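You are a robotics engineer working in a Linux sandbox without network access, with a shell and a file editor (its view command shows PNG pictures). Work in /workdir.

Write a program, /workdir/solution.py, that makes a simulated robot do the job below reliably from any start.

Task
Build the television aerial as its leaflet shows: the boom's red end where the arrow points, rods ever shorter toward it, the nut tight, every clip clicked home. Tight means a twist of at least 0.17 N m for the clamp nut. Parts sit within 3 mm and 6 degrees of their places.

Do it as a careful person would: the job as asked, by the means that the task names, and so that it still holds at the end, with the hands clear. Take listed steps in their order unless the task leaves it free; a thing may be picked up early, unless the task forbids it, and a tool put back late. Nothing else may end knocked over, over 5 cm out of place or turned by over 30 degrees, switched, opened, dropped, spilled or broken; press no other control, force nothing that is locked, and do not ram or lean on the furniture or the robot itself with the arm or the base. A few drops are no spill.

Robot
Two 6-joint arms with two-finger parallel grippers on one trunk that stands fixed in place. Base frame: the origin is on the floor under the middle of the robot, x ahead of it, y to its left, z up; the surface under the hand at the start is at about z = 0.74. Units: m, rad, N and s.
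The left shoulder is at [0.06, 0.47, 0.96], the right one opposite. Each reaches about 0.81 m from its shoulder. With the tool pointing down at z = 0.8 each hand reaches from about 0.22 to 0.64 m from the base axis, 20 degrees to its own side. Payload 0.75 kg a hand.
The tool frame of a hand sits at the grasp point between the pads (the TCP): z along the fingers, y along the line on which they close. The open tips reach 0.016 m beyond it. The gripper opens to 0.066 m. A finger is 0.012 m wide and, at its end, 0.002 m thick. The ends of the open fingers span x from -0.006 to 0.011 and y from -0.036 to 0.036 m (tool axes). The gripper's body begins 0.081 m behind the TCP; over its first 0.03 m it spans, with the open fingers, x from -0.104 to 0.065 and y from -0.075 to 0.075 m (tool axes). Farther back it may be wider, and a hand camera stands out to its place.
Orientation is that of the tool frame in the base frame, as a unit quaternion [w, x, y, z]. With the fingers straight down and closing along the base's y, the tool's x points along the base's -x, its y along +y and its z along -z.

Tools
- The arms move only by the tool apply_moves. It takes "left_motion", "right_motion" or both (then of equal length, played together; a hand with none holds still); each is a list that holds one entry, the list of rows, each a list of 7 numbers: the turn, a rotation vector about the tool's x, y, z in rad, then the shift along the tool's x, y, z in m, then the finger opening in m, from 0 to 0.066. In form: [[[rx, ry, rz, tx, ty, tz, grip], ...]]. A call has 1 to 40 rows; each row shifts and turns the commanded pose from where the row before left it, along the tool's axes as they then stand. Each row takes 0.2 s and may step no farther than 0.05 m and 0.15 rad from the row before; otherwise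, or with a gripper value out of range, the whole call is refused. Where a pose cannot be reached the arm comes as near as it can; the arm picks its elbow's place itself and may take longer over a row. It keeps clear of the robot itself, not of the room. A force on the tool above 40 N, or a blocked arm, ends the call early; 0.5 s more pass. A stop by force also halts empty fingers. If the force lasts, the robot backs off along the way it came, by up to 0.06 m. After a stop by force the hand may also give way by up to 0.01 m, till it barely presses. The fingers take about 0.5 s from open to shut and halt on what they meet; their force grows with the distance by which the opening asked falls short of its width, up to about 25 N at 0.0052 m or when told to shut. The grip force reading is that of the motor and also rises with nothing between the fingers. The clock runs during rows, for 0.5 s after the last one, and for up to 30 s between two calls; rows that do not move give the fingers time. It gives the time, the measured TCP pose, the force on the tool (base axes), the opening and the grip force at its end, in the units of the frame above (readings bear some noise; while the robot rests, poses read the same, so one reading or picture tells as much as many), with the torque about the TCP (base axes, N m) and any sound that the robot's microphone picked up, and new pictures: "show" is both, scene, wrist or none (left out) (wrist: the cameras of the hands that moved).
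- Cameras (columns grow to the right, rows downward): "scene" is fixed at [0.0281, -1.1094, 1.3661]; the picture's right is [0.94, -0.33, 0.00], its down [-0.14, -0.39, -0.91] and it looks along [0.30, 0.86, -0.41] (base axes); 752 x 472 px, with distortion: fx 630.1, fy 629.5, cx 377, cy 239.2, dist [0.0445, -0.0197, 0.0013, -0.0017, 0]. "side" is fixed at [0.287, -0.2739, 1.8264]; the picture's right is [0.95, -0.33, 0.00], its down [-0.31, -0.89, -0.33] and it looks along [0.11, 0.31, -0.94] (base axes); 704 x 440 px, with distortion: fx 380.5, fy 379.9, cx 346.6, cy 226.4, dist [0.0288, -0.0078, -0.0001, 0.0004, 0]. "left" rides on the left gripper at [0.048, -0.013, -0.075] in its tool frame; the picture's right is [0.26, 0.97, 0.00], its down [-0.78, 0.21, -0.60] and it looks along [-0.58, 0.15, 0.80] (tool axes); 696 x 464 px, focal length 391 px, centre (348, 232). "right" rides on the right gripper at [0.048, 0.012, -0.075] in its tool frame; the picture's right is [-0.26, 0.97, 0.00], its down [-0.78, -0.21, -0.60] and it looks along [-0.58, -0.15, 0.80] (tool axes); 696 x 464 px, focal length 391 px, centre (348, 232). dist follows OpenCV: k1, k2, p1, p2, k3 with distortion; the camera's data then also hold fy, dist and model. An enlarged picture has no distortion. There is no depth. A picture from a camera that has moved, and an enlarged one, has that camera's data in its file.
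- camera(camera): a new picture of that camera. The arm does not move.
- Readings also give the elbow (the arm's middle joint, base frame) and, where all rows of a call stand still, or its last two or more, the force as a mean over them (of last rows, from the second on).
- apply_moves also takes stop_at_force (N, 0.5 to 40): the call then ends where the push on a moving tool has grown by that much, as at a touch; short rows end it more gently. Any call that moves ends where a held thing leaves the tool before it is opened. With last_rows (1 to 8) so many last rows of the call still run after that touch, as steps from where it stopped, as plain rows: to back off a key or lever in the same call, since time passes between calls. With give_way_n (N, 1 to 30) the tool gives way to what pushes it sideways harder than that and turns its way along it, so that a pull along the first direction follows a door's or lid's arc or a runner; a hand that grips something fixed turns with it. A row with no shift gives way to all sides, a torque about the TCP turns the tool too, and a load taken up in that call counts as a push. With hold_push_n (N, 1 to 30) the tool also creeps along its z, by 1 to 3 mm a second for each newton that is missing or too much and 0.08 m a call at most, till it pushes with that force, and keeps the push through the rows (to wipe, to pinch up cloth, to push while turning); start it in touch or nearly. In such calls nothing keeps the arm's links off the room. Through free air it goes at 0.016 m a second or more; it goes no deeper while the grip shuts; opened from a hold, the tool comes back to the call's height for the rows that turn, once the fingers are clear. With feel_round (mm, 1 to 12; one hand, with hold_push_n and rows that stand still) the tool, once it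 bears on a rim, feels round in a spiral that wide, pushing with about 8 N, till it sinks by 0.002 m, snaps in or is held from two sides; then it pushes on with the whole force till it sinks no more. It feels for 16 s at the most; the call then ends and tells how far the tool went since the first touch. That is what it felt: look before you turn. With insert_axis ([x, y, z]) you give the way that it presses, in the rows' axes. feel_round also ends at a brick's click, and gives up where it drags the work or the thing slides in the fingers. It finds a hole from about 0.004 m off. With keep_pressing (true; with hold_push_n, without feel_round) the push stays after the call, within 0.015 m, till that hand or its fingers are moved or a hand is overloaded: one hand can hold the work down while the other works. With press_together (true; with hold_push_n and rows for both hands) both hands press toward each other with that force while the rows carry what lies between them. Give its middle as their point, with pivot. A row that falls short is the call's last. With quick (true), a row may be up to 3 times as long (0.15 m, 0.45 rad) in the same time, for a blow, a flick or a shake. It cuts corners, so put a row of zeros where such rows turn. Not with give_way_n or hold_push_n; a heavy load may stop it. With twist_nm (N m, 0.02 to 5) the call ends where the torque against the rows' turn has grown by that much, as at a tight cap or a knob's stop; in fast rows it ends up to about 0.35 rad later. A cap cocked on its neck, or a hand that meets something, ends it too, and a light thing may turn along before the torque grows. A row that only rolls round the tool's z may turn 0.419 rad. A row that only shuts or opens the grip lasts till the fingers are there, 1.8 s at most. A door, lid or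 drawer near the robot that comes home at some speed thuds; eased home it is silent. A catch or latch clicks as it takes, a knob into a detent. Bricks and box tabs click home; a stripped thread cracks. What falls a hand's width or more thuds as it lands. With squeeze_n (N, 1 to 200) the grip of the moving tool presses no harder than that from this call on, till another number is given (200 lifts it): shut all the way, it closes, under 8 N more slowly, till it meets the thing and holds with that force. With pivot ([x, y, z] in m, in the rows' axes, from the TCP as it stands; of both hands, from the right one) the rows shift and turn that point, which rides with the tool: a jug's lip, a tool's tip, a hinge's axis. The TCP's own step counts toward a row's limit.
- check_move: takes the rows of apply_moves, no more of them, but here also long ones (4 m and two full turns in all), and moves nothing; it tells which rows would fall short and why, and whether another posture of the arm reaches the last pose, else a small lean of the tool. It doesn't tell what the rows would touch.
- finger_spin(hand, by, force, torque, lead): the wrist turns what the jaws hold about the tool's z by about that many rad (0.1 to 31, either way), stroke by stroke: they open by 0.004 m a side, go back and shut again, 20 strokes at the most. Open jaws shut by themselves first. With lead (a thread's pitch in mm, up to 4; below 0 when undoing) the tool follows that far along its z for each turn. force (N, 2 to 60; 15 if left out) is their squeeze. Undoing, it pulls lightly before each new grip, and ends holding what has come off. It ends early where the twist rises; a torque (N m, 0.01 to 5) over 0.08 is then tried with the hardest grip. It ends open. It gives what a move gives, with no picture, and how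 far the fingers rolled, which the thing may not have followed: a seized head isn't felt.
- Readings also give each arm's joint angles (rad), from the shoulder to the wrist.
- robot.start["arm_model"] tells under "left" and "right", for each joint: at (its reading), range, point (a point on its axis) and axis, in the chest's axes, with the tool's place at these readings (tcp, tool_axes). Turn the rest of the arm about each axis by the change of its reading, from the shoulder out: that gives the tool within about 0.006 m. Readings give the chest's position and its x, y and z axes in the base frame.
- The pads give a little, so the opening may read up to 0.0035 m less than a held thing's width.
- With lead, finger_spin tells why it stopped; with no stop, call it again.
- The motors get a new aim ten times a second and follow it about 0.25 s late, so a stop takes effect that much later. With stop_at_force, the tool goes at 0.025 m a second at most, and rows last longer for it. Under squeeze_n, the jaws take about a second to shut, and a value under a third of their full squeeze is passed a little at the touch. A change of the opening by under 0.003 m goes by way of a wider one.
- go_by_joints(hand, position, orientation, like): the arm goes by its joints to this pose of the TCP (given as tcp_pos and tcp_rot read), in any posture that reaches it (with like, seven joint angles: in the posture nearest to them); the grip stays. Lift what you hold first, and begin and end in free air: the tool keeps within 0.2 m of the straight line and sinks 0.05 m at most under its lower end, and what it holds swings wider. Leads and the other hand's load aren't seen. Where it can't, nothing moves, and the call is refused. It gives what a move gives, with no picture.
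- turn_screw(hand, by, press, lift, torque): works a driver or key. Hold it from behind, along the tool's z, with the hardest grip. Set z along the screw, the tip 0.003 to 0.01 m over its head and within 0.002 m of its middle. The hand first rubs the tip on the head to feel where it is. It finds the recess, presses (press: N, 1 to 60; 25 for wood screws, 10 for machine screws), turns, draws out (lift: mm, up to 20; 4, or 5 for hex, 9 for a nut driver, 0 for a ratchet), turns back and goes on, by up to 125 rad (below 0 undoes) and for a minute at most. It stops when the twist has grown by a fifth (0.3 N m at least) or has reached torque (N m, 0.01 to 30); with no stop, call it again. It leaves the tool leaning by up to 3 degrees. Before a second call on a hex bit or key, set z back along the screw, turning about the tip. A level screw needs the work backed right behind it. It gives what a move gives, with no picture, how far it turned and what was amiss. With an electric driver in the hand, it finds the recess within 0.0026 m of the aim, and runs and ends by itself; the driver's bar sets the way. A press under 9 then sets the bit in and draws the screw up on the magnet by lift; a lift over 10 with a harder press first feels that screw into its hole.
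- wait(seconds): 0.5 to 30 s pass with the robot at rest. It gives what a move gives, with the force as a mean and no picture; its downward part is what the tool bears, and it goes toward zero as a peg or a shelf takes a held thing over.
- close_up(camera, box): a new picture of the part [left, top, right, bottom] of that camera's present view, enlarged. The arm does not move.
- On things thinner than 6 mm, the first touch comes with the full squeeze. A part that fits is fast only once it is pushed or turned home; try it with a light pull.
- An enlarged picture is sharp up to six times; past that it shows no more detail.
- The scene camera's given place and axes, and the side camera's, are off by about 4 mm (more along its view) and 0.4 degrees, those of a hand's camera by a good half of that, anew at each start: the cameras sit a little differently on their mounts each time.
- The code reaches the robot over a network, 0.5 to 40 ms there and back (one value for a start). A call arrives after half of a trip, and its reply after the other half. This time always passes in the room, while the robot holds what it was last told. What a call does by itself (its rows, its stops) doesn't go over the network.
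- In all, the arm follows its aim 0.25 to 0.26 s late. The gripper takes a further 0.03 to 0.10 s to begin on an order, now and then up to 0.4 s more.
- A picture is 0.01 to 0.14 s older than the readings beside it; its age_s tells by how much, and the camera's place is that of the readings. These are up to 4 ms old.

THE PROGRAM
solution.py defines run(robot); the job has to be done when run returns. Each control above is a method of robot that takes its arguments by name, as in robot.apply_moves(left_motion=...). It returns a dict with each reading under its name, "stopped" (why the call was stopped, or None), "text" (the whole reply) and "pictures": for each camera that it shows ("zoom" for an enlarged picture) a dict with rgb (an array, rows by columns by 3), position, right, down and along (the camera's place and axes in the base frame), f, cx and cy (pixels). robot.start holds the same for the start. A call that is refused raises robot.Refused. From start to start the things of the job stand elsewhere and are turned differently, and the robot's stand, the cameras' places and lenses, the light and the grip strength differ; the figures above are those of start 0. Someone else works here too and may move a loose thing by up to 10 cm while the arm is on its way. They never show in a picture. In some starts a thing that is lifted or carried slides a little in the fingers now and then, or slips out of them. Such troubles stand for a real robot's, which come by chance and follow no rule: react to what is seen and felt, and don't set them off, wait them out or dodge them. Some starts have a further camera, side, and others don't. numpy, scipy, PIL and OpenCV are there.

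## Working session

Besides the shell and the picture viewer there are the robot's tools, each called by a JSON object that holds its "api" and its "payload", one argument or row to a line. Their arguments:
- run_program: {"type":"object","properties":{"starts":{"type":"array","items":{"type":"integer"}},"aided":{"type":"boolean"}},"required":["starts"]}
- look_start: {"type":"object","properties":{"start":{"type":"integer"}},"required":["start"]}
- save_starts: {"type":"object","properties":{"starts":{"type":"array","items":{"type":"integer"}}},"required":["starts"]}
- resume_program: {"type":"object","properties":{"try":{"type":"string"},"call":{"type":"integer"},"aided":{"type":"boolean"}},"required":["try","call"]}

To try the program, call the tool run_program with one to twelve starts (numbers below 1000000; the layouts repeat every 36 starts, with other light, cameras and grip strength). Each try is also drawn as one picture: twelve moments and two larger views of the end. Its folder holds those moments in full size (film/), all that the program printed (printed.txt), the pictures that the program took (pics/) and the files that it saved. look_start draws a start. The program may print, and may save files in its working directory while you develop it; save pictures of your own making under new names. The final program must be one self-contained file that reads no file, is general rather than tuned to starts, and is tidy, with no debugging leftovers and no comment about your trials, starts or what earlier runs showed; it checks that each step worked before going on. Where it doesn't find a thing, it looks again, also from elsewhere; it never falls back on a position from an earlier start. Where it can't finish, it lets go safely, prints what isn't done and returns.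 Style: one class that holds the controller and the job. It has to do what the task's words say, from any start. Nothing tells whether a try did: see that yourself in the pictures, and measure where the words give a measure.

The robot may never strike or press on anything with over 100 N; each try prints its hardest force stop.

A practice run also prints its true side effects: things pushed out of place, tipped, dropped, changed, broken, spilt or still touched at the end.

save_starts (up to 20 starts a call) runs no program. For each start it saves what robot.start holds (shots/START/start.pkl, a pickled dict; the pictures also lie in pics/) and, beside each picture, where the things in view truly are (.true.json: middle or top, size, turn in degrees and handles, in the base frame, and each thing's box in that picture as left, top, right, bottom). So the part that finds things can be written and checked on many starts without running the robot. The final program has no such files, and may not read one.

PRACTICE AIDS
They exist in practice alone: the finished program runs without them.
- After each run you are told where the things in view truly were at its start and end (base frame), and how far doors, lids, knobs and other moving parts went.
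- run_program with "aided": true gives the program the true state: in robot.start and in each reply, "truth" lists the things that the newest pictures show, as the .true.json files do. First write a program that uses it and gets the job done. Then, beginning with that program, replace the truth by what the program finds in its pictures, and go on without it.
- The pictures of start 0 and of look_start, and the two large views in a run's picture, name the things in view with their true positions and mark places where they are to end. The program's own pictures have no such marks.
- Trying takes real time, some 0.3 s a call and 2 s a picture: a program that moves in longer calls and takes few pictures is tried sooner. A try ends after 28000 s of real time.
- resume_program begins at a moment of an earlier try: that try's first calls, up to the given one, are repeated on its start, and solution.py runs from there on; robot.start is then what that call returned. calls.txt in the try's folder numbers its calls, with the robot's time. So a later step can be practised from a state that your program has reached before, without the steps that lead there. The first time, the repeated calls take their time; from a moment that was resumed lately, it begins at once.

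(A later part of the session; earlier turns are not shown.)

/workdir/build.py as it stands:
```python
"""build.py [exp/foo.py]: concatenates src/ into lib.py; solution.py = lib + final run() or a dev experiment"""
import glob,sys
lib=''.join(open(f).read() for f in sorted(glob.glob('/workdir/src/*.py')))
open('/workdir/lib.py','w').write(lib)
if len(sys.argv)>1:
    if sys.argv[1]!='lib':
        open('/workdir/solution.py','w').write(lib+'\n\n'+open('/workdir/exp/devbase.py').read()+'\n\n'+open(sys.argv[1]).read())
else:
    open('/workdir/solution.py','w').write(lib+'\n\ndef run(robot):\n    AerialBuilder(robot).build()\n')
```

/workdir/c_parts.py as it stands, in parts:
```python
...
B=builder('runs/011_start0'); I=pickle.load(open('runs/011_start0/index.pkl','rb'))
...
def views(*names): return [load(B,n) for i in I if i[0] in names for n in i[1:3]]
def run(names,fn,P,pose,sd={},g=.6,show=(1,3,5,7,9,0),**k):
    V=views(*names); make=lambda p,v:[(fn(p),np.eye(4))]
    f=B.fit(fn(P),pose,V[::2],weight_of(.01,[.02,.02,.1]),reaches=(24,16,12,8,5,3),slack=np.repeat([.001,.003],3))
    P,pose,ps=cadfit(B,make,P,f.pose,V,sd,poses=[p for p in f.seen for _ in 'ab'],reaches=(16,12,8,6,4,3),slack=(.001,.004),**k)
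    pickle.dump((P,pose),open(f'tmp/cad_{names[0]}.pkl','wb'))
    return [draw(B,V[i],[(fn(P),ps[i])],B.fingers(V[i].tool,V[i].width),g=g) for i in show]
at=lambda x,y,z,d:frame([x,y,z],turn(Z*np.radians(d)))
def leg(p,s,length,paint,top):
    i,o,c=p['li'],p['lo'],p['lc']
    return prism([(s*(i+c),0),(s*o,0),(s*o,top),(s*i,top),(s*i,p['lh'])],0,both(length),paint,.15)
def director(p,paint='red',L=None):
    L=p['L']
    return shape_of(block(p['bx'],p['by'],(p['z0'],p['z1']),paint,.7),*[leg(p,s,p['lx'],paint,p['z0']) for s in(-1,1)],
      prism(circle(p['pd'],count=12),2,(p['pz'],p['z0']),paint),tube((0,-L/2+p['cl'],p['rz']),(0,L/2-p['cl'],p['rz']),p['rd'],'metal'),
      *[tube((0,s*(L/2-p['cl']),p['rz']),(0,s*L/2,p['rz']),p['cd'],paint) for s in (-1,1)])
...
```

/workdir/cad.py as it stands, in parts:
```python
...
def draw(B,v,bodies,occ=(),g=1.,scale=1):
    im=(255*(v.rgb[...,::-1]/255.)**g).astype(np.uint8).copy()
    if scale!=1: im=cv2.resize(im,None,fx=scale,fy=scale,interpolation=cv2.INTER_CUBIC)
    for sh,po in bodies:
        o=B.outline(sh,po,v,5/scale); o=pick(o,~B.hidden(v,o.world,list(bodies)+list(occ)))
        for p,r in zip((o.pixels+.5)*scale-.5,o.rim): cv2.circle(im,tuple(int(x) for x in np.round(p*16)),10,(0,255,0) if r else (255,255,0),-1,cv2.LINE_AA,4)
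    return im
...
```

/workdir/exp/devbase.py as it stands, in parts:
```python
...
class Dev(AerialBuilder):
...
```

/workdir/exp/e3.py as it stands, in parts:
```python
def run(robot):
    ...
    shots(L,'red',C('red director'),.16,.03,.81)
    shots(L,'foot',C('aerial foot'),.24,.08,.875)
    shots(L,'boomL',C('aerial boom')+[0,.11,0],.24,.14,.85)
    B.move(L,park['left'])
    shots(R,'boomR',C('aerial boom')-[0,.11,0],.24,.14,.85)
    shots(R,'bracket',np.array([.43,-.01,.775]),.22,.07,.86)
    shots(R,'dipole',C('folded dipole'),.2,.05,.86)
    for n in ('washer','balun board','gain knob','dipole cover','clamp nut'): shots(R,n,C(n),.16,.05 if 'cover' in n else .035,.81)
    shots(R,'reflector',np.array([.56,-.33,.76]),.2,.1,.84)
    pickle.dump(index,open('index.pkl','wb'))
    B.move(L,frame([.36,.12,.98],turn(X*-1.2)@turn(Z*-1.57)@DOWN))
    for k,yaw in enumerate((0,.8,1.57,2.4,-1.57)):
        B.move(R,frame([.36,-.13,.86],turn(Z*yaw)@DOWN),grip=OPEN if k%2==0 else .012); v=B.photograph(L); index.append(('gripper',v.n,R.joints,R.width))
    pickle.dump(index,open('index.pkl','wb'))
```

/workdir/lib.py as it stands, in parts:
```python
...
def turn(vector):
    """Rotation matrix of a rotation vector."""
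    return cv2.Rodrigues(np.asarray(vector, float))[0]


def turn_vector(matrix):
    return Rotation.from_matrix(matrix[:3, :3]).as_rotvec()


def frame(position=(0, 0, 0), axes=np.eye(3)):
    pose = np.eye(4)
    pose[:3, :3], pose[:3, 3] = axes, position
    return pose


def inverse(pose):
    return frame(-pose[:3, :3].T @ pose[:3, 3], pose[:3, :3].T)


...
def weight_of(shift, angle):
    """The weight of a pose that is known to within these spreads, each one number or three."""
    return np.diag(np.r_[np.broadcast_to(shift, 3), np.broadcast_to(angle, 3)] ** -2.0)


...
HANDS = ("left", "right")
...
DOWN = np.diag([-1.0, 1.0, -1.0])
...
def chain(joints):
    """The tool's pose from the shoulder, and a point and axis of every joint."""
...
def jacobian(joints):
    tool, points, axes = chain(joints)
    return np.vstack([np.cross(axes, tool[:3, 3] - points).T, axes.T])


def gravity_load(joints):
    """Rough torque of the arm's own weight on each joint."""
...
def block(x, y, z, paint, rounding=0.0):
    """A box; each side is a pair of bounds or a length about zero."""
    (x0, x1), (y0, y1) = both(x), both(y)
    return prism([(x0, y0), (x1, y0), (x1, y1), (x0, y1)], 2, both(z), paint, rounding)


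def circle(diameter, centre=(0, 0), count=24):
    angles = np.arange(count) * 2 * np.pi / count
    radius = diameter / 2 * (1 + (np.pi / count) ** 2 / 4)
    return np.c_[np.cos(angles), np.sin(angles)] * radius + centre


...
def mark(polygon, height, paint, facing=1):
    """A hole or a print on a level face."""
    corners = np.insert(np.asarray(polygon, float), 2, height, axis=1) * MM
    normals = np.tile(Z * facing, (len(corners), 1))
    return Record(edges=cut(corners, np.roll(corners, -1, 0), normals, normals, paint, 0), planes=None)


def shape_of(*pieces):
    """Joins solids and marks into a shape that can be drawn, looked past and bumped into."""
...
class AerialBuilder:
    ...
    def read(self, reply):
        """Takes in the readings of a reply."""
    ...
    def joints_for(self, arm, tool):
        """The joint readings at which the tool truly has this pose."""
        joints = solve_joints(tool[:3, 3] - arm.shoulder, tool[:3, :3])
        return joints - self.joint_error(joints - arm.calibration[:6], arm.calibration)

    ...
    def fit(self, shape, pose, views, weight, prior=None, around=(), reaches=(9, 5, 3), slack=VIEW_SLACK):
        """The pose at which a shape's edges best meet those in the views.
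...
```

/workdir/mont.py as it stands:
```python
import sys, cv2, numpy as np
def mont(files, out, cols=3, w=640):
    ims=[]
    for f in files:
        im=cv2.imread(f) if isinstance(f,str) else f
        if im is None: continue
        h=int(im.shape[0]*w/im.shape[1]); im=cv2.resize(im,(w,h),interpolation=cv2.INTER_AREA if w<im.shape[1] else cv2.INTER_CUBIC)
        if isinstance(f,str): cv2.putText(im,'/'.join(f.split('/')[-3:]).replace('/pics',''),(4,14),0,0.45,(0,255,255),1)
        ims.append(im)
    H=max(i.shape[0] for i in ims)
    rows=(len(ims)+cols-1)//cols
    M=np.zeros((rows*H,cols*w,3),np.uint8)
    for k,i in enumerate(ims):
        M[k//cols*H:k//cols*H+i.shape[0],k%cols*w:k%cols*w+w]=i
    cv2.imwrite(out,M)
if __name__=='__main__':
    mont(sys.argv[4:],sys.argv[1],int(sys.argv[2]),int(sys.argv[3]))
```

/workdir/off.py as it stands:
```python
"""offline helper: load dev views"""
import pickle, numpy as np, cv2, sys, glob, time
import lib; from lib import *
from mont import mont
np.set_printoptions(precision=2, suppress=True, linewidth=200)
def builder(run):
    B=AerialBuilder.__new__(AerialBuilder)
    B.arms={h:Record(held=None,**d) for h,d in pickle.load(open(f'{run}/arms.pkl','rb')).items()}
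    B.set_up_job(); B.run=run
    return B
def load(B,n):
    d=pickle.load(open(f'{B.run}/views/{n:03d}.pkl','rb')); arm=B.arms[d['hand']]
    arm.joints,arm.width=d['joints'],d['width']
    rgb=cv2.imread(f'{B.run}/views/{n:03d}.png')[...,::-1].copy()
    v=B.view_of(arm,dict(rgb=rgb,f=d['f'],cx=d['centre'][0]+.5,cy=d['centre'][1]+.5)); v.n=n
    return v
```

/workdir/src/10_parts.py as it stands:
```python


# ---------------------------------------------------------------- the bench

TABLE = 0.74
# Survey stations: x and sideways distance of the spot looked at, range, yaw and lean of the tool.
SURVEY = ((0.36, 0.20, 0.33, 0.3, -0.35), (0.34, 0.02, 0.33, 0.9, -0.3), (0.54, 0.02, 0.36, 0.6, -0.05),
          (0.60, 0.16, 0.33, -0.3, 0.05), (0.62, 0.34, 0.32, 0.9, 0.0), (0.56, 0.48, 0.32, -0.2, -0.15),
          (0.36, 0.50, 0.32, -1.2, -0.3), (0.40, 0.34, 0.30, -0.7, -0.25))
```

View /workdir/tmp/m.png

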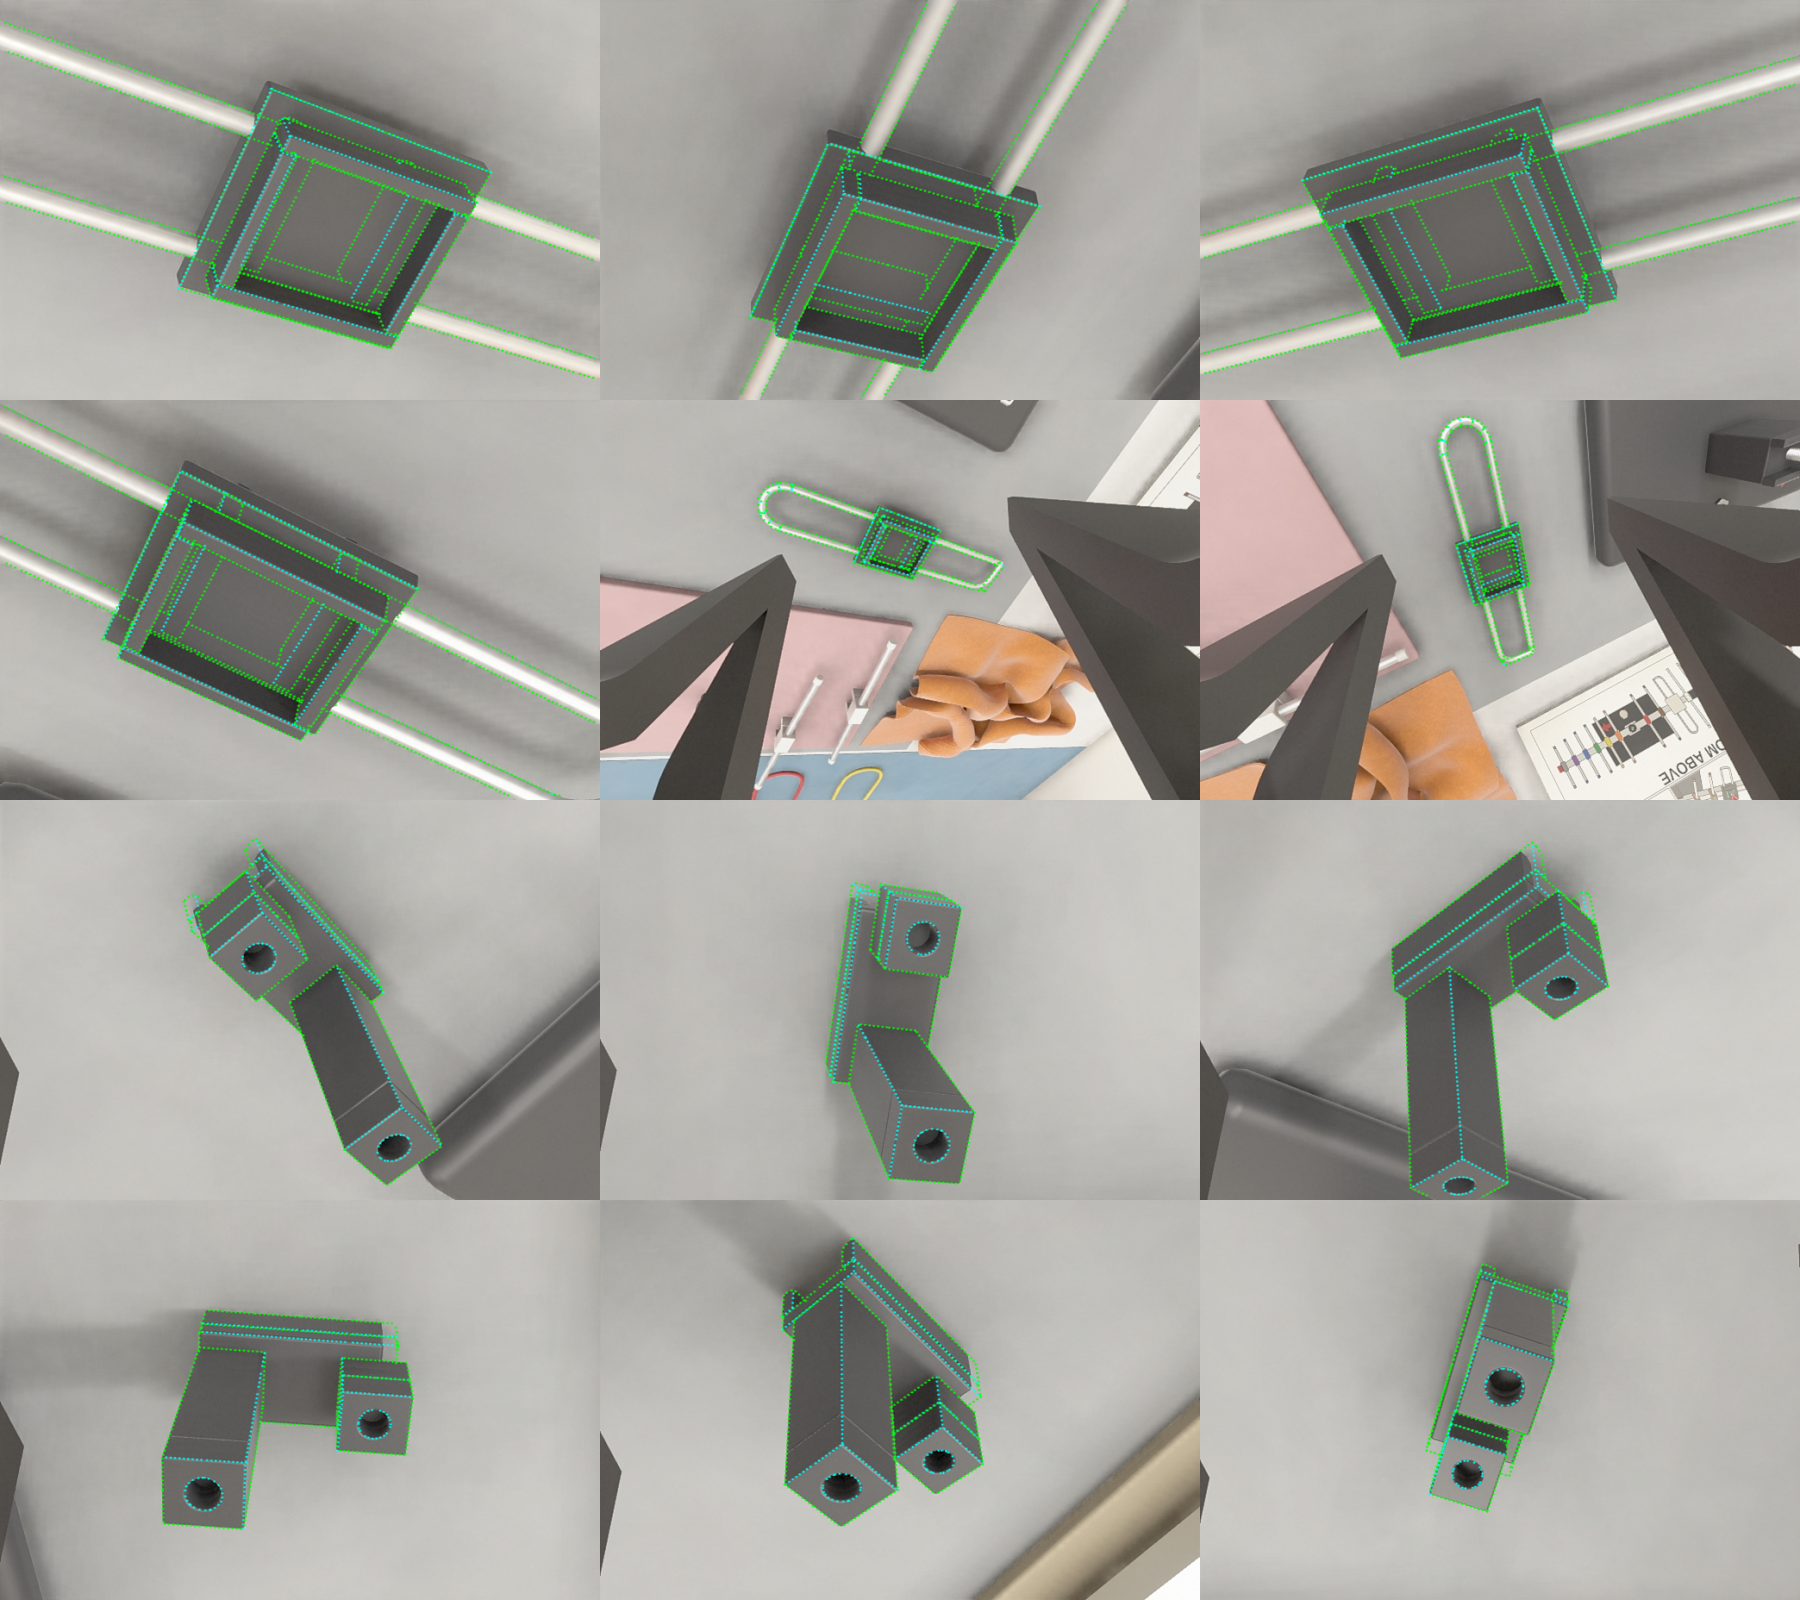

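```bash
cd /workdir && cat > c2.py <<'E'
from c_parts import *
def bracket(p):
    w=p['w']; xs=(p['x0'],p['x1'])
    return shape_of(block(xs,p['y'],(p['z0'],p['z1']),'black',.6),*[leg(p,s,xs,'black',p['z0']) for s in(-1,1)],
      block((p['a']-w/2,p['a']+w/2),p['wy'],(p['z1'],p['H']),'black',.4),
      block((-p['a']-w/2,-p['a']+w/2),p['wy'],(p['z1'],p['h']),'black',.4),mark(circle(p['hd'],(p['a'],0),16),p['H'],'black'),mark(circle(p['hd'],(-p['a'],0),16),p['h'],'black'))
ims=run(['bracket'],bracket,dict(x0=-19,x1=25,y=23,z0=9,z1=15,li=7.8,lo=11.6,lc=1.6,lh=1.4,a=17,H=71,w=15.7,wy=15,h=35,hd=7),at(.4307,-.0081,.7449,-11.8),show=(1,5,7))
ims+=run(['dipole'],dipole,dict(x=39,y=43,z0=9,z1=13,ix=25.8,ox=32,iy=29.8,oy=36,h=20,li=7.8,lo=11.6,lc=1.6,lh=1.4,lx=26,a=12,L=164,rd=4,rz=11),at(.5876,-.1202,.7444,85.8),dict(z0=.05,z1=.05,li=.05,lo=.1),show=(1,5,9))[:1]
V=views('reflector')
for x,y,d in ((.615,-.272,-1),(.562,-.322,-6)):
    fn=lambda p:director(p,'white'); Q=dict(D,z0=9.2,li=7.8,lo=11.6,lc=1.6,lh=1.4,pd=6,L=178,cl=5.5,cd=6.4)
    best=max((B.fit(fn(Q),at(x+i,y+j,.752,d),V[::2],weight_of(.01,[.02,.02,.1]),reaches=(16,12,8,5,3),slack=np.repeat([.001,.003],3)) for i in(-.006,0,.006) for j in (-.008,0,.008)),key=lambda f:f.score)
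    ims+=run(['reflector'],fn,Q,best.pose,dict(rd=.01,L=6),g=1,show=(1,))
mont(ims,'tmp/m.png',3,600)
E
python3 c2.py
```

```text
left [ 0.11 -0.4   0.43 -1.99  3.83 -0.55] 0.6033482925946614 [ 0.88 -1.35 -1.21  0.65 -1.13  0.27]
right [-0.41 -0.68 -1.85  3.31  2.72  1.43] 0.5820486257065887 [-2.42  0.49  0.84 -1.27 -1.12 -0.01]
x0=-18.88(0.07) x1=24.85(0.08) y=22.73(0.07) z0=9.46(0.09) z1=15.05(0.11) li=7.86(0.10) lo=11.39(0.04) lc=1.51(0.51) lh=1.40(0.40) a=16.97(0.05) H=70.98(0.24) w=15.69(0.05) wy=14.84(0.05) h=35.07(0.15) hd=7.21(0.05) score 0.64
pose [430.73  -8.06 744.85] -11.83 0.38 dv [0.81 0.7  0.32 1.57 1.79 1.3 ]
x=38.92(0.12) y=42.84(0.13) z0=9.04(0.04) z1=12.96(0.04) ix=25.80(0.08) ox=31.92(0.10) iy=29.88(0.10) oy=35.88(0.11) h=19.80(0.05) li=7.80(0.05) lo=11.58(0.09) lc=1.86(1.72) lh=0.54(0.38) lx=27.18(0.27) a=11.94(0.04) L=163.77(0.54) rd=3.80(0.02) rz=10.87(0.04) score 0.57
pose [ 587.6  -120.06  744.44] 85.82 0.3 dv [0.88 0.67 0.82 1.55 2.79 1.67]
bx=12.04(0.07) by=23.14(0.12) z0=9.17(0.27) z1=20.87(0.28) li=7.75(0.11) lo=11.51(0.09) lc=1.54(0.67) lh=1.73(0.54) lx=12.45(0.13) pd=6.38(0.73) pz=3.02(0.54) L=174.42(0.55) cl=6.06(0.14) rz=14.92(0.27) rd=5.99(0.01) cd=6.41(0.12) score 0.56
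pose [ 612.88 -277.3   751.21] 0.21 1.15 dv [0.77 0.65 0.34 0.99 0.17 1.64]
bx=12.08(0.06) by=23.07(0.10) z0=8.97(0.26) z1=20.67(0.26) li=7.81(0.12) lo=11.57(0.08) lc=1.34(0.81) lh=1.54(0.68) lx=12.28(0.12) pd=6.14(0.71) pz=2.84(0.58) L=174.70(0.54) cl=5.80(0.13) rz=14.78(0.26) rd=5.99(0.01) cd=6.46(0.12) score 0.53
pose [ 559.82 -322.63  750.76] -6.25 0.73 dv [0.77 0.66 0.41 0.87 0.4  1.54]
```

View /workdir/tmp/m.png

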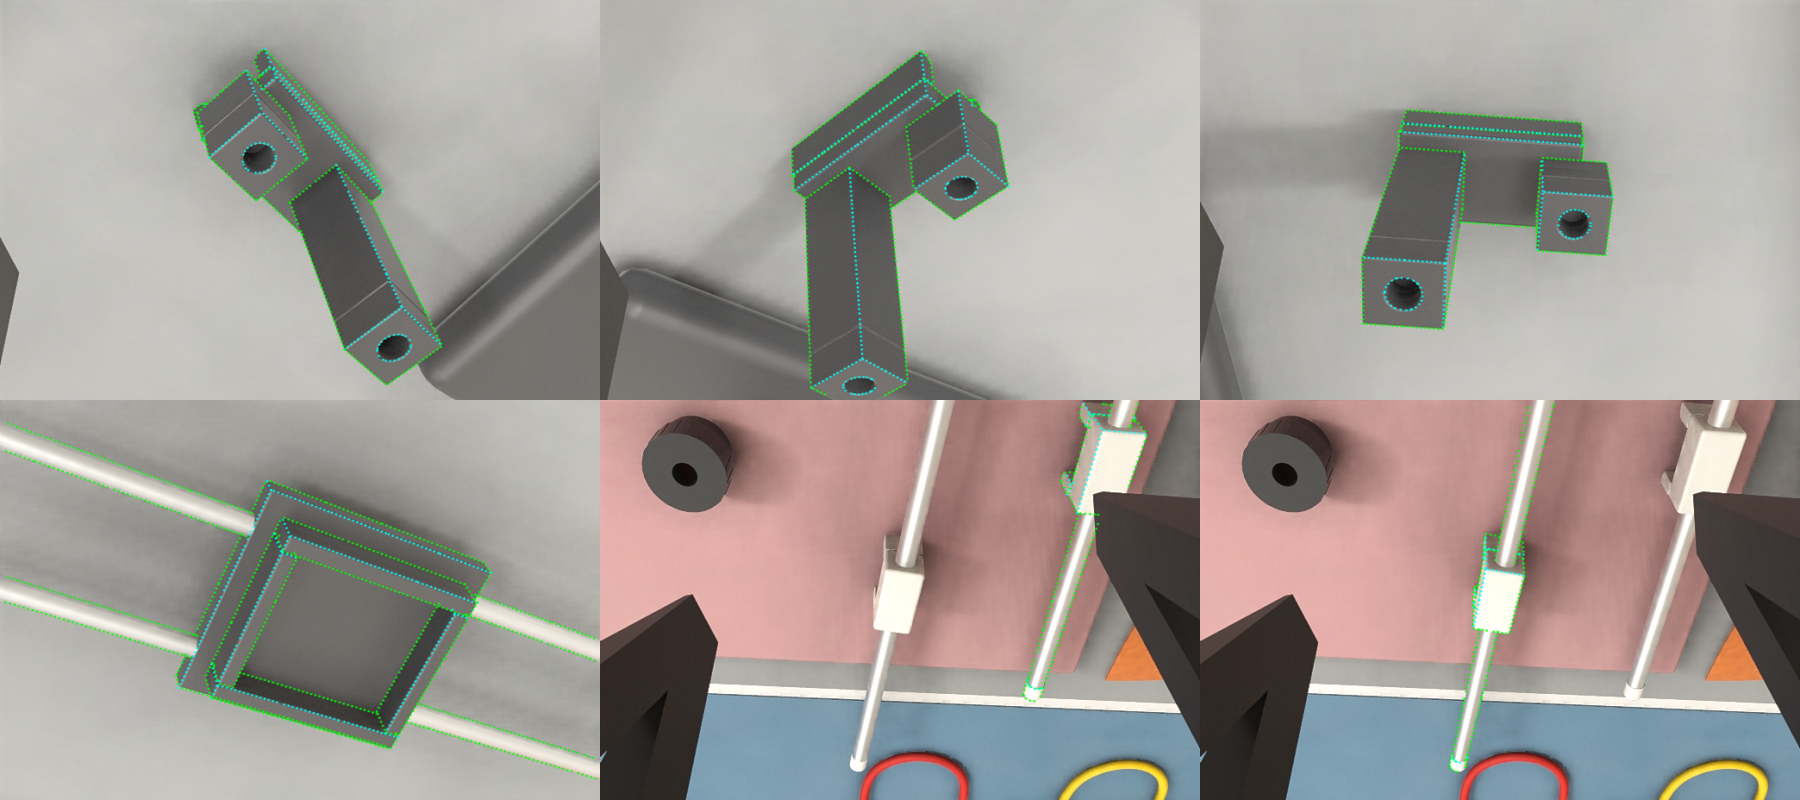

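```bash
cd /workdir
cat > exp/e4.py <<'E'
def run(robot):
    B=Dev(robot); rng=np.random.default_rng(robot.start['left_tcp_pos'][0].__hash__()%1000); log=[]; aim={}
    def step(d,n=1,still=2):
        m={}
        for h in HANDS:
            rows=[]
            for i in range(n):
                s=inverse(chain(aim[h])[0])@chain(aim[h]+d/n)[0]; aim[h]=aim[h]+d/n
                rows.append([*map(float,turn_vector(s)),*map(float,s[:3,3]),.066])
            m[h+'_motion']=[rows+[[0.]*6+[.066]]*still]
        B.read(robot.apply_moves(**m))
        log.append([(aim[h],B.arms[h].joints,np.r_[B.reply[h+'_ft_force'],B.reply[h+'_wrist_torque']],d) for h in HANDS])
    for spots in (((.44,.08),(.36,-.36)),((.5,.3),(.6,-.4))):
        for (h,a),p in zip(B.arms.items(),spots):
            G=frame([*p,.89],turn(Z*-.5*a.side)@DOWN); x=Rotation.from_matrix(G[:3,:3]).as_quat()
            B.read(robot.go_by_joints(hand=h,position=list(G[:3,3]),orientation=[x[3],*x[:3]])); aim[h]=B.joints_for(a,G)
        off=np.zeros(6)
        for k in range(30):
            new=rng.uniform(-1,1,6)*[.015,.06,.025,.02,.02,.02]; step(new-off,2); off=new
    pickle.dump(log,open('id.pkl','wb'))
E
python3 build.py exp/e4.py
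```

```text
(no output)
```

{"api": "run_program", "payload": {
  "starts": [3,4]
}}

```text
start 3: the program ran to its end; ended at 85 s after 64 calls; force stops 0; side effects: none; picture: runs/012_start3/film.png
truly, at the start (base frame, m): aerial foot middle [0.487, -0.081, 0.784], turned -86.0 degrees; aerial boom middle [0.378, -0.038, 0.752], turned 90.0 degrees; balun board middle [0.481, -0.265, 0.748], turned 34.0 degrees; clamp nut middle [0.563, -0.297, 0.748], turned -33.0 degrees; gain knob middle [0.401, -0.474, 0.756], turned 10.0 degrees; brown director middle [0.468, 0.259, 0.758], turned -2.0 degrees; red director middle [0.348, 0.264, 0.758], turned -2.0 degrees; orange director middle [0.556, 0.12, 0.75], turned -4.0 degrees; yellow director middle [0.268, 0.267, 0.758], turned -2.0 degrees; green director middle [0.554, 0.324, 0.758], turned 93.0 degrees; blue director middle [0.623, 0.012, 0.75], turned 161.0 degrees; purple director middle [0.308, 0.265, 0.758], turned -2.0 degrees; grey director middle [0.464, 0.083, 0.75], turned 24.0 degrees; folded dipole middle [0.45, -0.428, 0.758], turned 0.0 degrees; dipole cover middle [0.372, -0.544, 0.755], turned 53.0 degrees; reflector bracket middle [0.54, -0.209, 0.775], turned -170.0 degrees
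truly, at the end (base frame, m): aerial foot middle [0.487, -0.081, 0.784], turned -86.0 degrees; aerial boom middle [0.378, -0.038, 0.752], turned 90.0 degrees; balun board middle [0.481, -0.265, 0.748], turned 34.0 degrees; clamp nut middle [0.563, -0.297, 0.748], turned -33.0 degrees; gain knob middle [0.401, -0.474, 0.756], turned 10.0 degrees; brown director middle [0.468, 0.259, 0.758], turned -2.0 degrees; red director middle [0.348, 0.264, 0.758], turned -2.0 degrees; orange director middle [0.556, 0.12, 0.75], turned -4.0 degrees; yellow director middle [0.268, 0.267, 0.758], turned -2.0 degrees; green director middle [0.554, 0.324, 0.758], turned 93.0 degrees; blue director middle [0.623, 0.012, 0.75], turned 161.0 degrees; purple director middle [0.308, 0.265, 0.758], turned -2.0 degrees; grey director middle [0.464, 0.083, 0.75], turned 24.0 degrees; folded dipole middle [0.45, -0.428, 0.758], turned 0.0 degrees; dipole cover middle [0.372, -0.544, 0.755], turned 53.0 degrees; reflector bracket middle [0.54, -0.209, 0.775], turned -170.0 degrees

start 4: the program ran to its end; ended at 87 s after 64 calls; force stops 0; side effects: none; picture: runs/012_start4/film.png
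truly, at the start (base frame, m): aerial foot middle [0.538, -0.069, 0.784], turned 177.0 degrees; aerial boom middle [0.345, -0.098, 0.763], turned -99.0 degrees; washer middle [0.335, -0.428, 0.757], turned -90.0 degrees; balun board middle [0.43, -0.36, 0.756], turned 65.0 degrees; clamp nut middle [0.58, -0.163, 0.748], turned 6.0 degrees; gain knob middle [0.63, -0.311, 0.748], turned -94.0 degrees; brown director middle [0.518, 0.24, 0.758], turned 176.0 degrees; red director middle [0.4, 0.248, 0.758], turned 0.0 degrees; orange director middle [0.704, 0.209, 0.75], turned -121.0 degrees; yellow director middle [0.466, 0.084, 0.75], turned -164.0 degrees; green director middle [0.698, 0.33, 0.75], turned 95.0 degrees; blue director middle [0.576, 0.238, 0.758], turned 9.0 degrees; purple director middle [0.307, 0.242, 0.758], turned -175.0 degrees; grey director middle [0.368, 0.202, 0.758], turned 172.0 degrees; folded dipole middle [0.5, -0.428, 0.758], turned 0.0 degrees; dipole cover middle [0.412, -0.527, 0.756], turned -71.0 degrees
truly, at the end (base frame, m): aerial foot middle [0.538, -0.069, 0.784], turned 177.0 degrees; aerial boom middle [0.345, -0.098, 0.763], turned -99.0 degrees; washer middle [0.335, -0.428, 0.757], turned -90.0 degrees; balun board middle [0.43, -0.36, 0.756], turned 65.0 degrees; clamp nut middle [0.58, -0.163, 0.748], turned 6.0 degrees; gain knob middle [0.63, -0.311, 0.748], turned -94.0 degrees; brown director middle [0.518, 0.24, 0.758], turned 176.0 degrees; red director middle [0.4, 0.248, 0.758], turned 0.0 degrees; orange director middle [0.704, 0.209, 0.75], turned -121.0 degrees; yellow director middle [0.466, 0.084, 0.75], turned -164.0 degrees; green director middle [0.698, 0.33, 0.75], turned 95.0 degrees;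 blue director middle [0.576, 0.238, 0.758], turned 9.0 degrees; purple director middle [0.307, 0.242, 0.758], turned -175.0 degrees; grey director middle [0.368, 0.202, 0.758], turned 172.0 degrees; folded dipole middle [0.5, -0.428, 0.758], turned 0.0 degrees; dipole cover middle [0.412, -0.527, 0.756], turned -71.0 degrees
```

```bash
cd /workdir && cat > an3.py <<'E'
from off import *
import matplotlib; matplotlib.use('Agg'); import matplotlib.pyplot as plt
fig,ax=plt.subplots(2,6,figsize=(18,7))
for r in ('012_start3','012_start4'):
  log=pickle.load(open(f'runs/{r}/id.pkl','rb'))
  for h in (0,1):
    for part in (0,30):
        L=[l[h] for l in log[part:part+30]]
        S=np.array([a-q for a,q,w,d in L])*1e3; T=np.array([-jacobian(q).T@w for a,q,w,d in L]); Q=np.array([q for a,q,w,d in L])*1e3
        K=[np.polyfit(S[:,j],T[:,j],1) for j in range(6)]; dq=np.diff(Q,axis=0); S1=S[1:]
        ed=lambda sg:np.array([np.median(S1[dq[:,j]*sg>2,j]) for j in range(6)]); sd=np.array([np.std(S1[dq[:,j]>2,j]) for j in range(6)])
        print(r[-1],h,'G',gravity_load(Q[0]/1e3)[1:3].round(1),'k',np.array([k[0]*1e3 for k in K]).round(0),'0at',np.array([-k[1]/k[0] for k in K]).round(0)[1:3],'hi',ed(1).round(0),'lo',ed(-1).round(0),'sd',sd.round(1))
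        for j in range(6): ax[0,j].plot(S[:,j],T[:,j],'.'); ax[1,j].plot(dq[:,j],S1[:,j],'.')
plt.tight_layout(); plt.savefig('tmp/m.png',dpi=80)
E
python3 an3.py 2>&1 | grep -v -i warn
```

```text
Traceback (most recent call last):
  File "/workdir/an3.py", line 2, in <module>
    import matplotlib; matplotlib.use('Agg'); import matplotlib.pyplot as plt
    ^^^^^^^^^^^^^^^^^
ModuleNotFoundError: No module named 'matplotlib'
```

View /workdir/tmp/m.png

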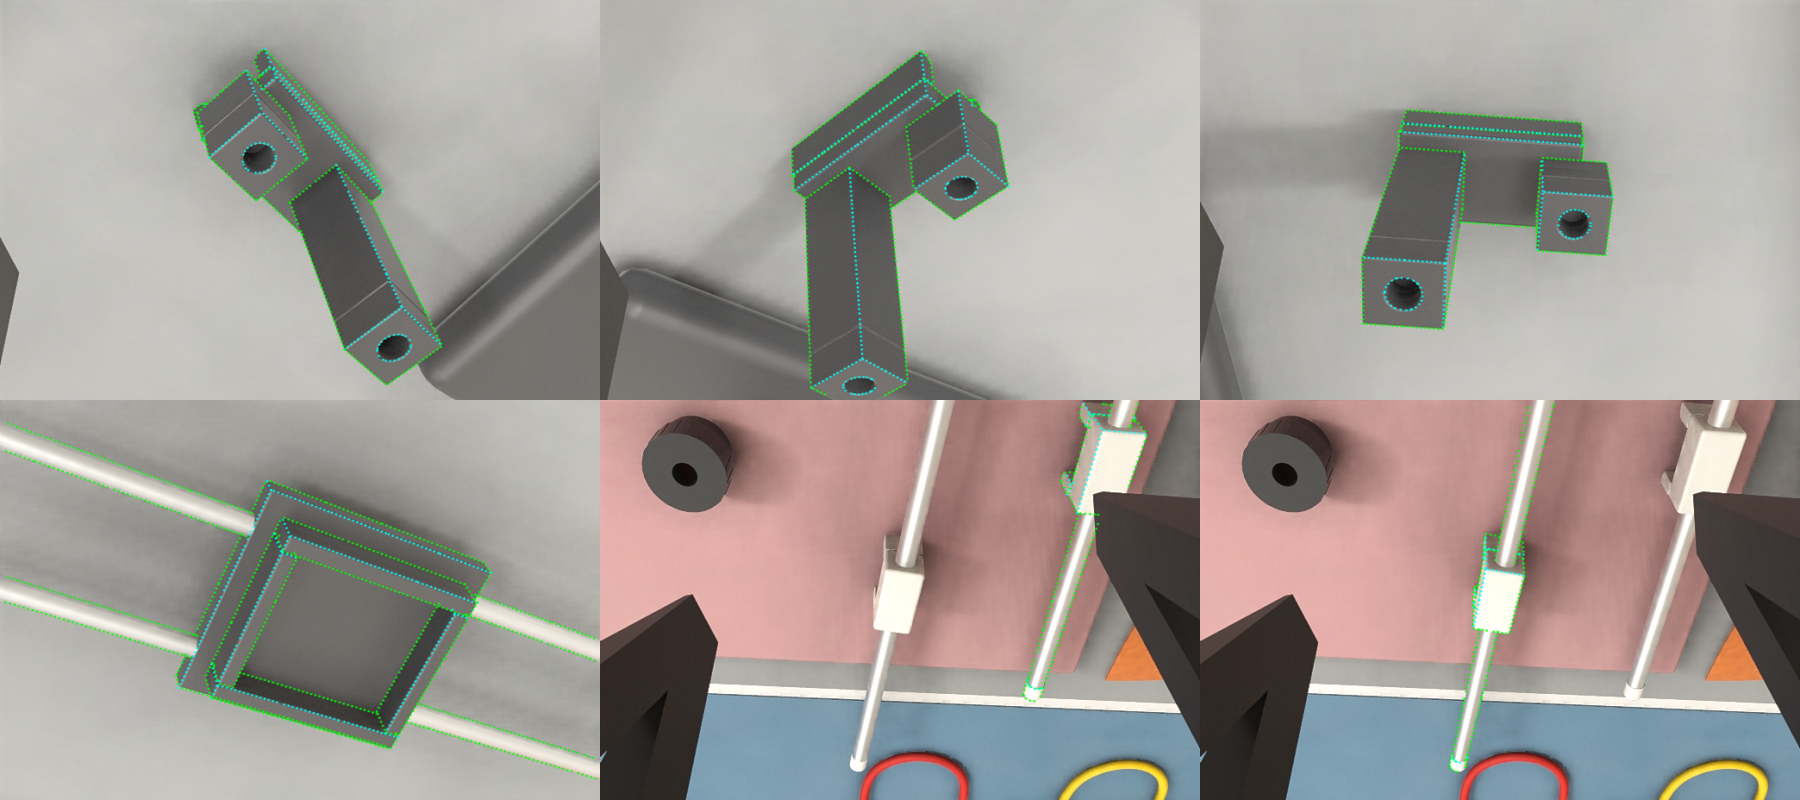

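```bash
cd /workdir && sed -i '/matplotlib/d; /plt\./d; /ax\[0,j\]/d' an3.py && cat >> an3.py <<'E'
        if part==0 and h==0 and r[-1]=='3':
            for j in (0,1,4): print(j,[(round(a),round(b)) for a,b in sorted(zip(dq[:,j],S1[:,j]))])
        print('    tau resid/k',np.array([np.std(T[:,j]-np.polyval(K[j],S[:,j]))/abs(K[j][0]) for j in range(6)]).round(1))
E
python3 an3.py 2>&1 | grep -v -i warn
```

```text
3 0 G [8.8 3.6] k [ 57.  18. 296.  19.  37.   5.] 0at [-8. -8.] hi [ 1. -7. -3.  3.  1.  1.] lo [ -1. -46. -13.  -2.  -5.  -4.] sd [2.1 2.9 5.  2.4 2.4 2.8]
0 [(-22, -3), (-16, 0), (-12, -2), (-10, -3), (-10, -1), (-8, -3), (-8, -1), (-4, 0), (-4, -3), (-4, -1), (-3, -1), (-2, -1), (0, 0), (0, 1), (0, 1), (0, -1), (0, 3), (0, 1), (1, 3), (2, 1), (3, 3), (5, 1), (7, 1), (9, 1), (11, 2), (12, 5), (14, 4), (17, -2), (22, -1)]
1 [(-70, -45), (-53, -52), (-34, -48), (-26, -46), (-17, -45), (-13, -46), (-7, -49), (-3, -49), (-3, -44), (-1, -40), (-1, -36), (-1, -42), (0, -20), (0, -32), (0, -29), (0, -26), (0, -42), (0, -17), (1, -27), (3, -7), (9, -12), (11, -7), (11, -6), (12, -3), (14, -3), (21, -8), (38, -2), (53, -9), (55, -7)]
4 [(-23, -9), (-21, -12), (-19, -6), (-14, -7), (-12, 2), (-11, -6), (-10, 6), (-9, 4), (-9, -6), (-9, 0), (-6, -4), (-3, 6), (-2, -1), (-1, -4), (0, -4), (2, 4), (2, 0), (2, 5), (2, -3), (3, -2), (5, 1), (5, 2), (7, 4), (8, 1), (9, 1), (16, -3), (24, 3), (26, 2), (26, 1)]
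    tau resid/k [  5.2 107.9   9.5   6.8  66.7   5.8]
3 0 G [7.5 3.3] k [ 46.  63. 337.  30. -25.   3.] 0at [-19.  -8.] hi [ 2. -4. -1.  2.  4.  0.] lo [ -1. -41. -12.  -5.  -4.  -2.] sd [1.8 1.4 3.  2.3 4.4 3.2]
    tau resid/k [ 6.1 20.4  4.1  4.4 59.1 12.7]
3 1 G [4.5 3. ] k [ 35.  35. 321.  15.  38.   2.] 0at [-6. -4.] hi [ 2. -0.  2.  2. -1.  3.] lo [ -1. -30.  -9.  -3.  -6.  -1.] sd [1.8 2.3 1.3 2.9 3.1 3.1]
    tau resid/k [ 5.7 24.4  3.7  8.2 36.3 22.9]
3 1 G [8.8 3.5] k [ 90.  18. 199.  19. -11.   2.] 0at [-12.  -5.] hi [ 3. -8. -2.  2. -1.  3.] lo [ -2. -48.  -8.  -1.  -5.  -1.] sd [1.5 2.6 5.  2.  2.7 2.2]
    tau resid/k [  2.8  84.3  13.5   7.9 202.6  11.1]
4 0 G [8.7 3.6] k [ 16.  33. 211.  18. -77.   3.] 0at [-23.  -6.] hi [ 2. -6.  1.  2.  0.  2.] lo [ -2. -51. -14.  -1.  -3.  -3.] sd [2.2 2.6 5.9 1.9 5.5 3.1]
    tau resid/k [17.  57.2 12.7  6.1 32.5  8. ]
4 0 G [7.4 3.3] k [  42.   43.  207.   23. -120.    2.] 0at [-13.  -6.] hi [ 3. -6.  1.  2.  2.  2.] lo [ -3. -45. -12.  -3.  -2.  -3.] sd [1.6 2.8 5.5 1.8 4.1 2.6]
    tau resid/k [ 6.1 33.1 10.5  5.3 14.9 19.7]
4 1 G [4.5 3. ] k [ 27.  52. 245.  19. -18.   1.] 0at [-14.  -4.] hi [ 1. -5.  3.  3.  2.  1.] lo [ -3. -31.  -9.  -1.  -1.  -2.] sd [2.3 3.  3.2 2.8 2.1 3.5]
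    tau resid/k [ 7.2 17.5  4.4  6.9 65.3 34.6]
4 1 G [8.8 3.6] k [ 29.  25. 237.   8. -62.   5.] 0at [-5.  1.] hi [  2. -10.   2.   1.   1.   5.] lo [ -2. -51.  -5.  -1.  -5.  -2.] sd [2.1 4.4 5.9 1.6 2.8 3.2]
    tau resid/k [10.4 66.1 10.7 12.6 35.7  5.4]
```

```bash
cd /workdir && python3 - <<'E'
from off import *
np.set_printoptions(precision=1)
log=pickle.load(open('runs/012_start3/id.pkl','rb'))
for l in log[30:42]:
    a,q,w,d=l[1]; print((a-q)*1e3,w[:3],w[3:]*100,-jacobian(q).T@w)
L=[l[1] for l in log[30:]]
S=np.array([a-q for a,q,w,d in L]); T=np.array([-jacobian(q).T@w for a,q,w,d in L]); D=np.sign([d for a,q,w,d in L])
A=np.c_[S,np.ones(30)]; K=np.linalg.lstsq(A,T,rcond=None)[0]; print(K.T, (T-A@K).std(0)*100)
E
```

```text
[ -2.1  -2.3 -18.1   4.    6.    3.5] [-10.5  -0.2   1. ] [-10.   8.   0.] [-0.6 -0.5 -2.6 -0.1 -2.2 -0. ]
[ 2.2 -4.2 -8.6 -2.9 -0.1 -0.9] [-0.4 -0.7  4.1] [ 6. 34. -2.] [ 0.4  1.8  0.7  0.  -0.5 -0. ]
[  3.6 -31.4 -10.7   1.6  -3.2   1.5] [-8.1 -1.7 -2.6] [-11.  -7.   0.] [ 0.3 -2.2 -2.9  0.3 -1.6 -0. ]
[ -1.7 -28.4  -4.7  -1.3   7.8   3.4] [12.7  1.4  0.3] [  8. -22.   0.] [ 0.1  1.8  3.8 -0.   2.8  0. ]
[ -0.1 -47.5 -17.4   0.1   3.3  -3.5] [-1.6 -1.  -6.3] [ -3. -38.   0.] [ 0.4 -3.2 -1.9  0.2  0.  -0. ]
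[  1.9 -18.1 -10.1   4.4   2.5   5.3] [-2.1 -1.1 -0.8] [  0. -29.   3.] [ 0.4 -0.3 -0.5  0.2 -0.2  0. ]
[ -0.8  -5.7 -11.8   2.3   0.3   0.4] [-2.1 -0.3  3.3] [-16.  29.   1.] [-0.   1.3  0.1  0.1 -0.7  0. ]
[  2.5 -18.   -7.    0.5  -0.6  -1.8] [-13.4  -2.8  -1.8] [ -7. -34.   2.] [ 0.4 -1.7 -3.6  0.3 -2.4  0. ]
[-0.8 -9.2 -7.7 -2.  -8.  -1. ] [-16.1  -1.9   0.9] [-11.  34.   0.] [-0.2 -1.3 -4.2  0.  -3.6 -0. ]
[ -3.  -18.8  -2.6  -0.8   4.5   3.7] [3.  0.6 1.5] [ 13. -28.   3.] [-0.1  1.4  1.5 -0.1  0.9  0. ]
[  4.9 -40.9  -2.5   2.7  -2.5   2.1] [17.9  1.5 -0.2] [-15.  30.   4.] [0.4 1.3 4.4 0.3 3.3 0. ]
[ -2.1 -11.1   1.   -1.7  -4.9  -1.4] [-10.2  -1.3   2.5] [10.  2. -3.] [ 0.1  0.3 -2.  -0.1 -2.1 -0. ]
[[106.9   2.6  -5.5 -22.7  11.    2.3   0. ]
 [228.8  43.4 179.   73.5 190.7  71.4   1.8]
 [426.4 -49.1 283.  186.4 371.  126.2   0.2]
 [ 45.4   1.6  -4.7  18.6  -0.7  -4.1   0. ]
 [258.7 -70.7 179.6 134.8 268.6  75.1  -0.7]
 [  0.5   0.4   0.8   4.1   1.3   1.8   0. ]] [ 23.2 114.6 195.2  10.6 117.5   2. ]
```

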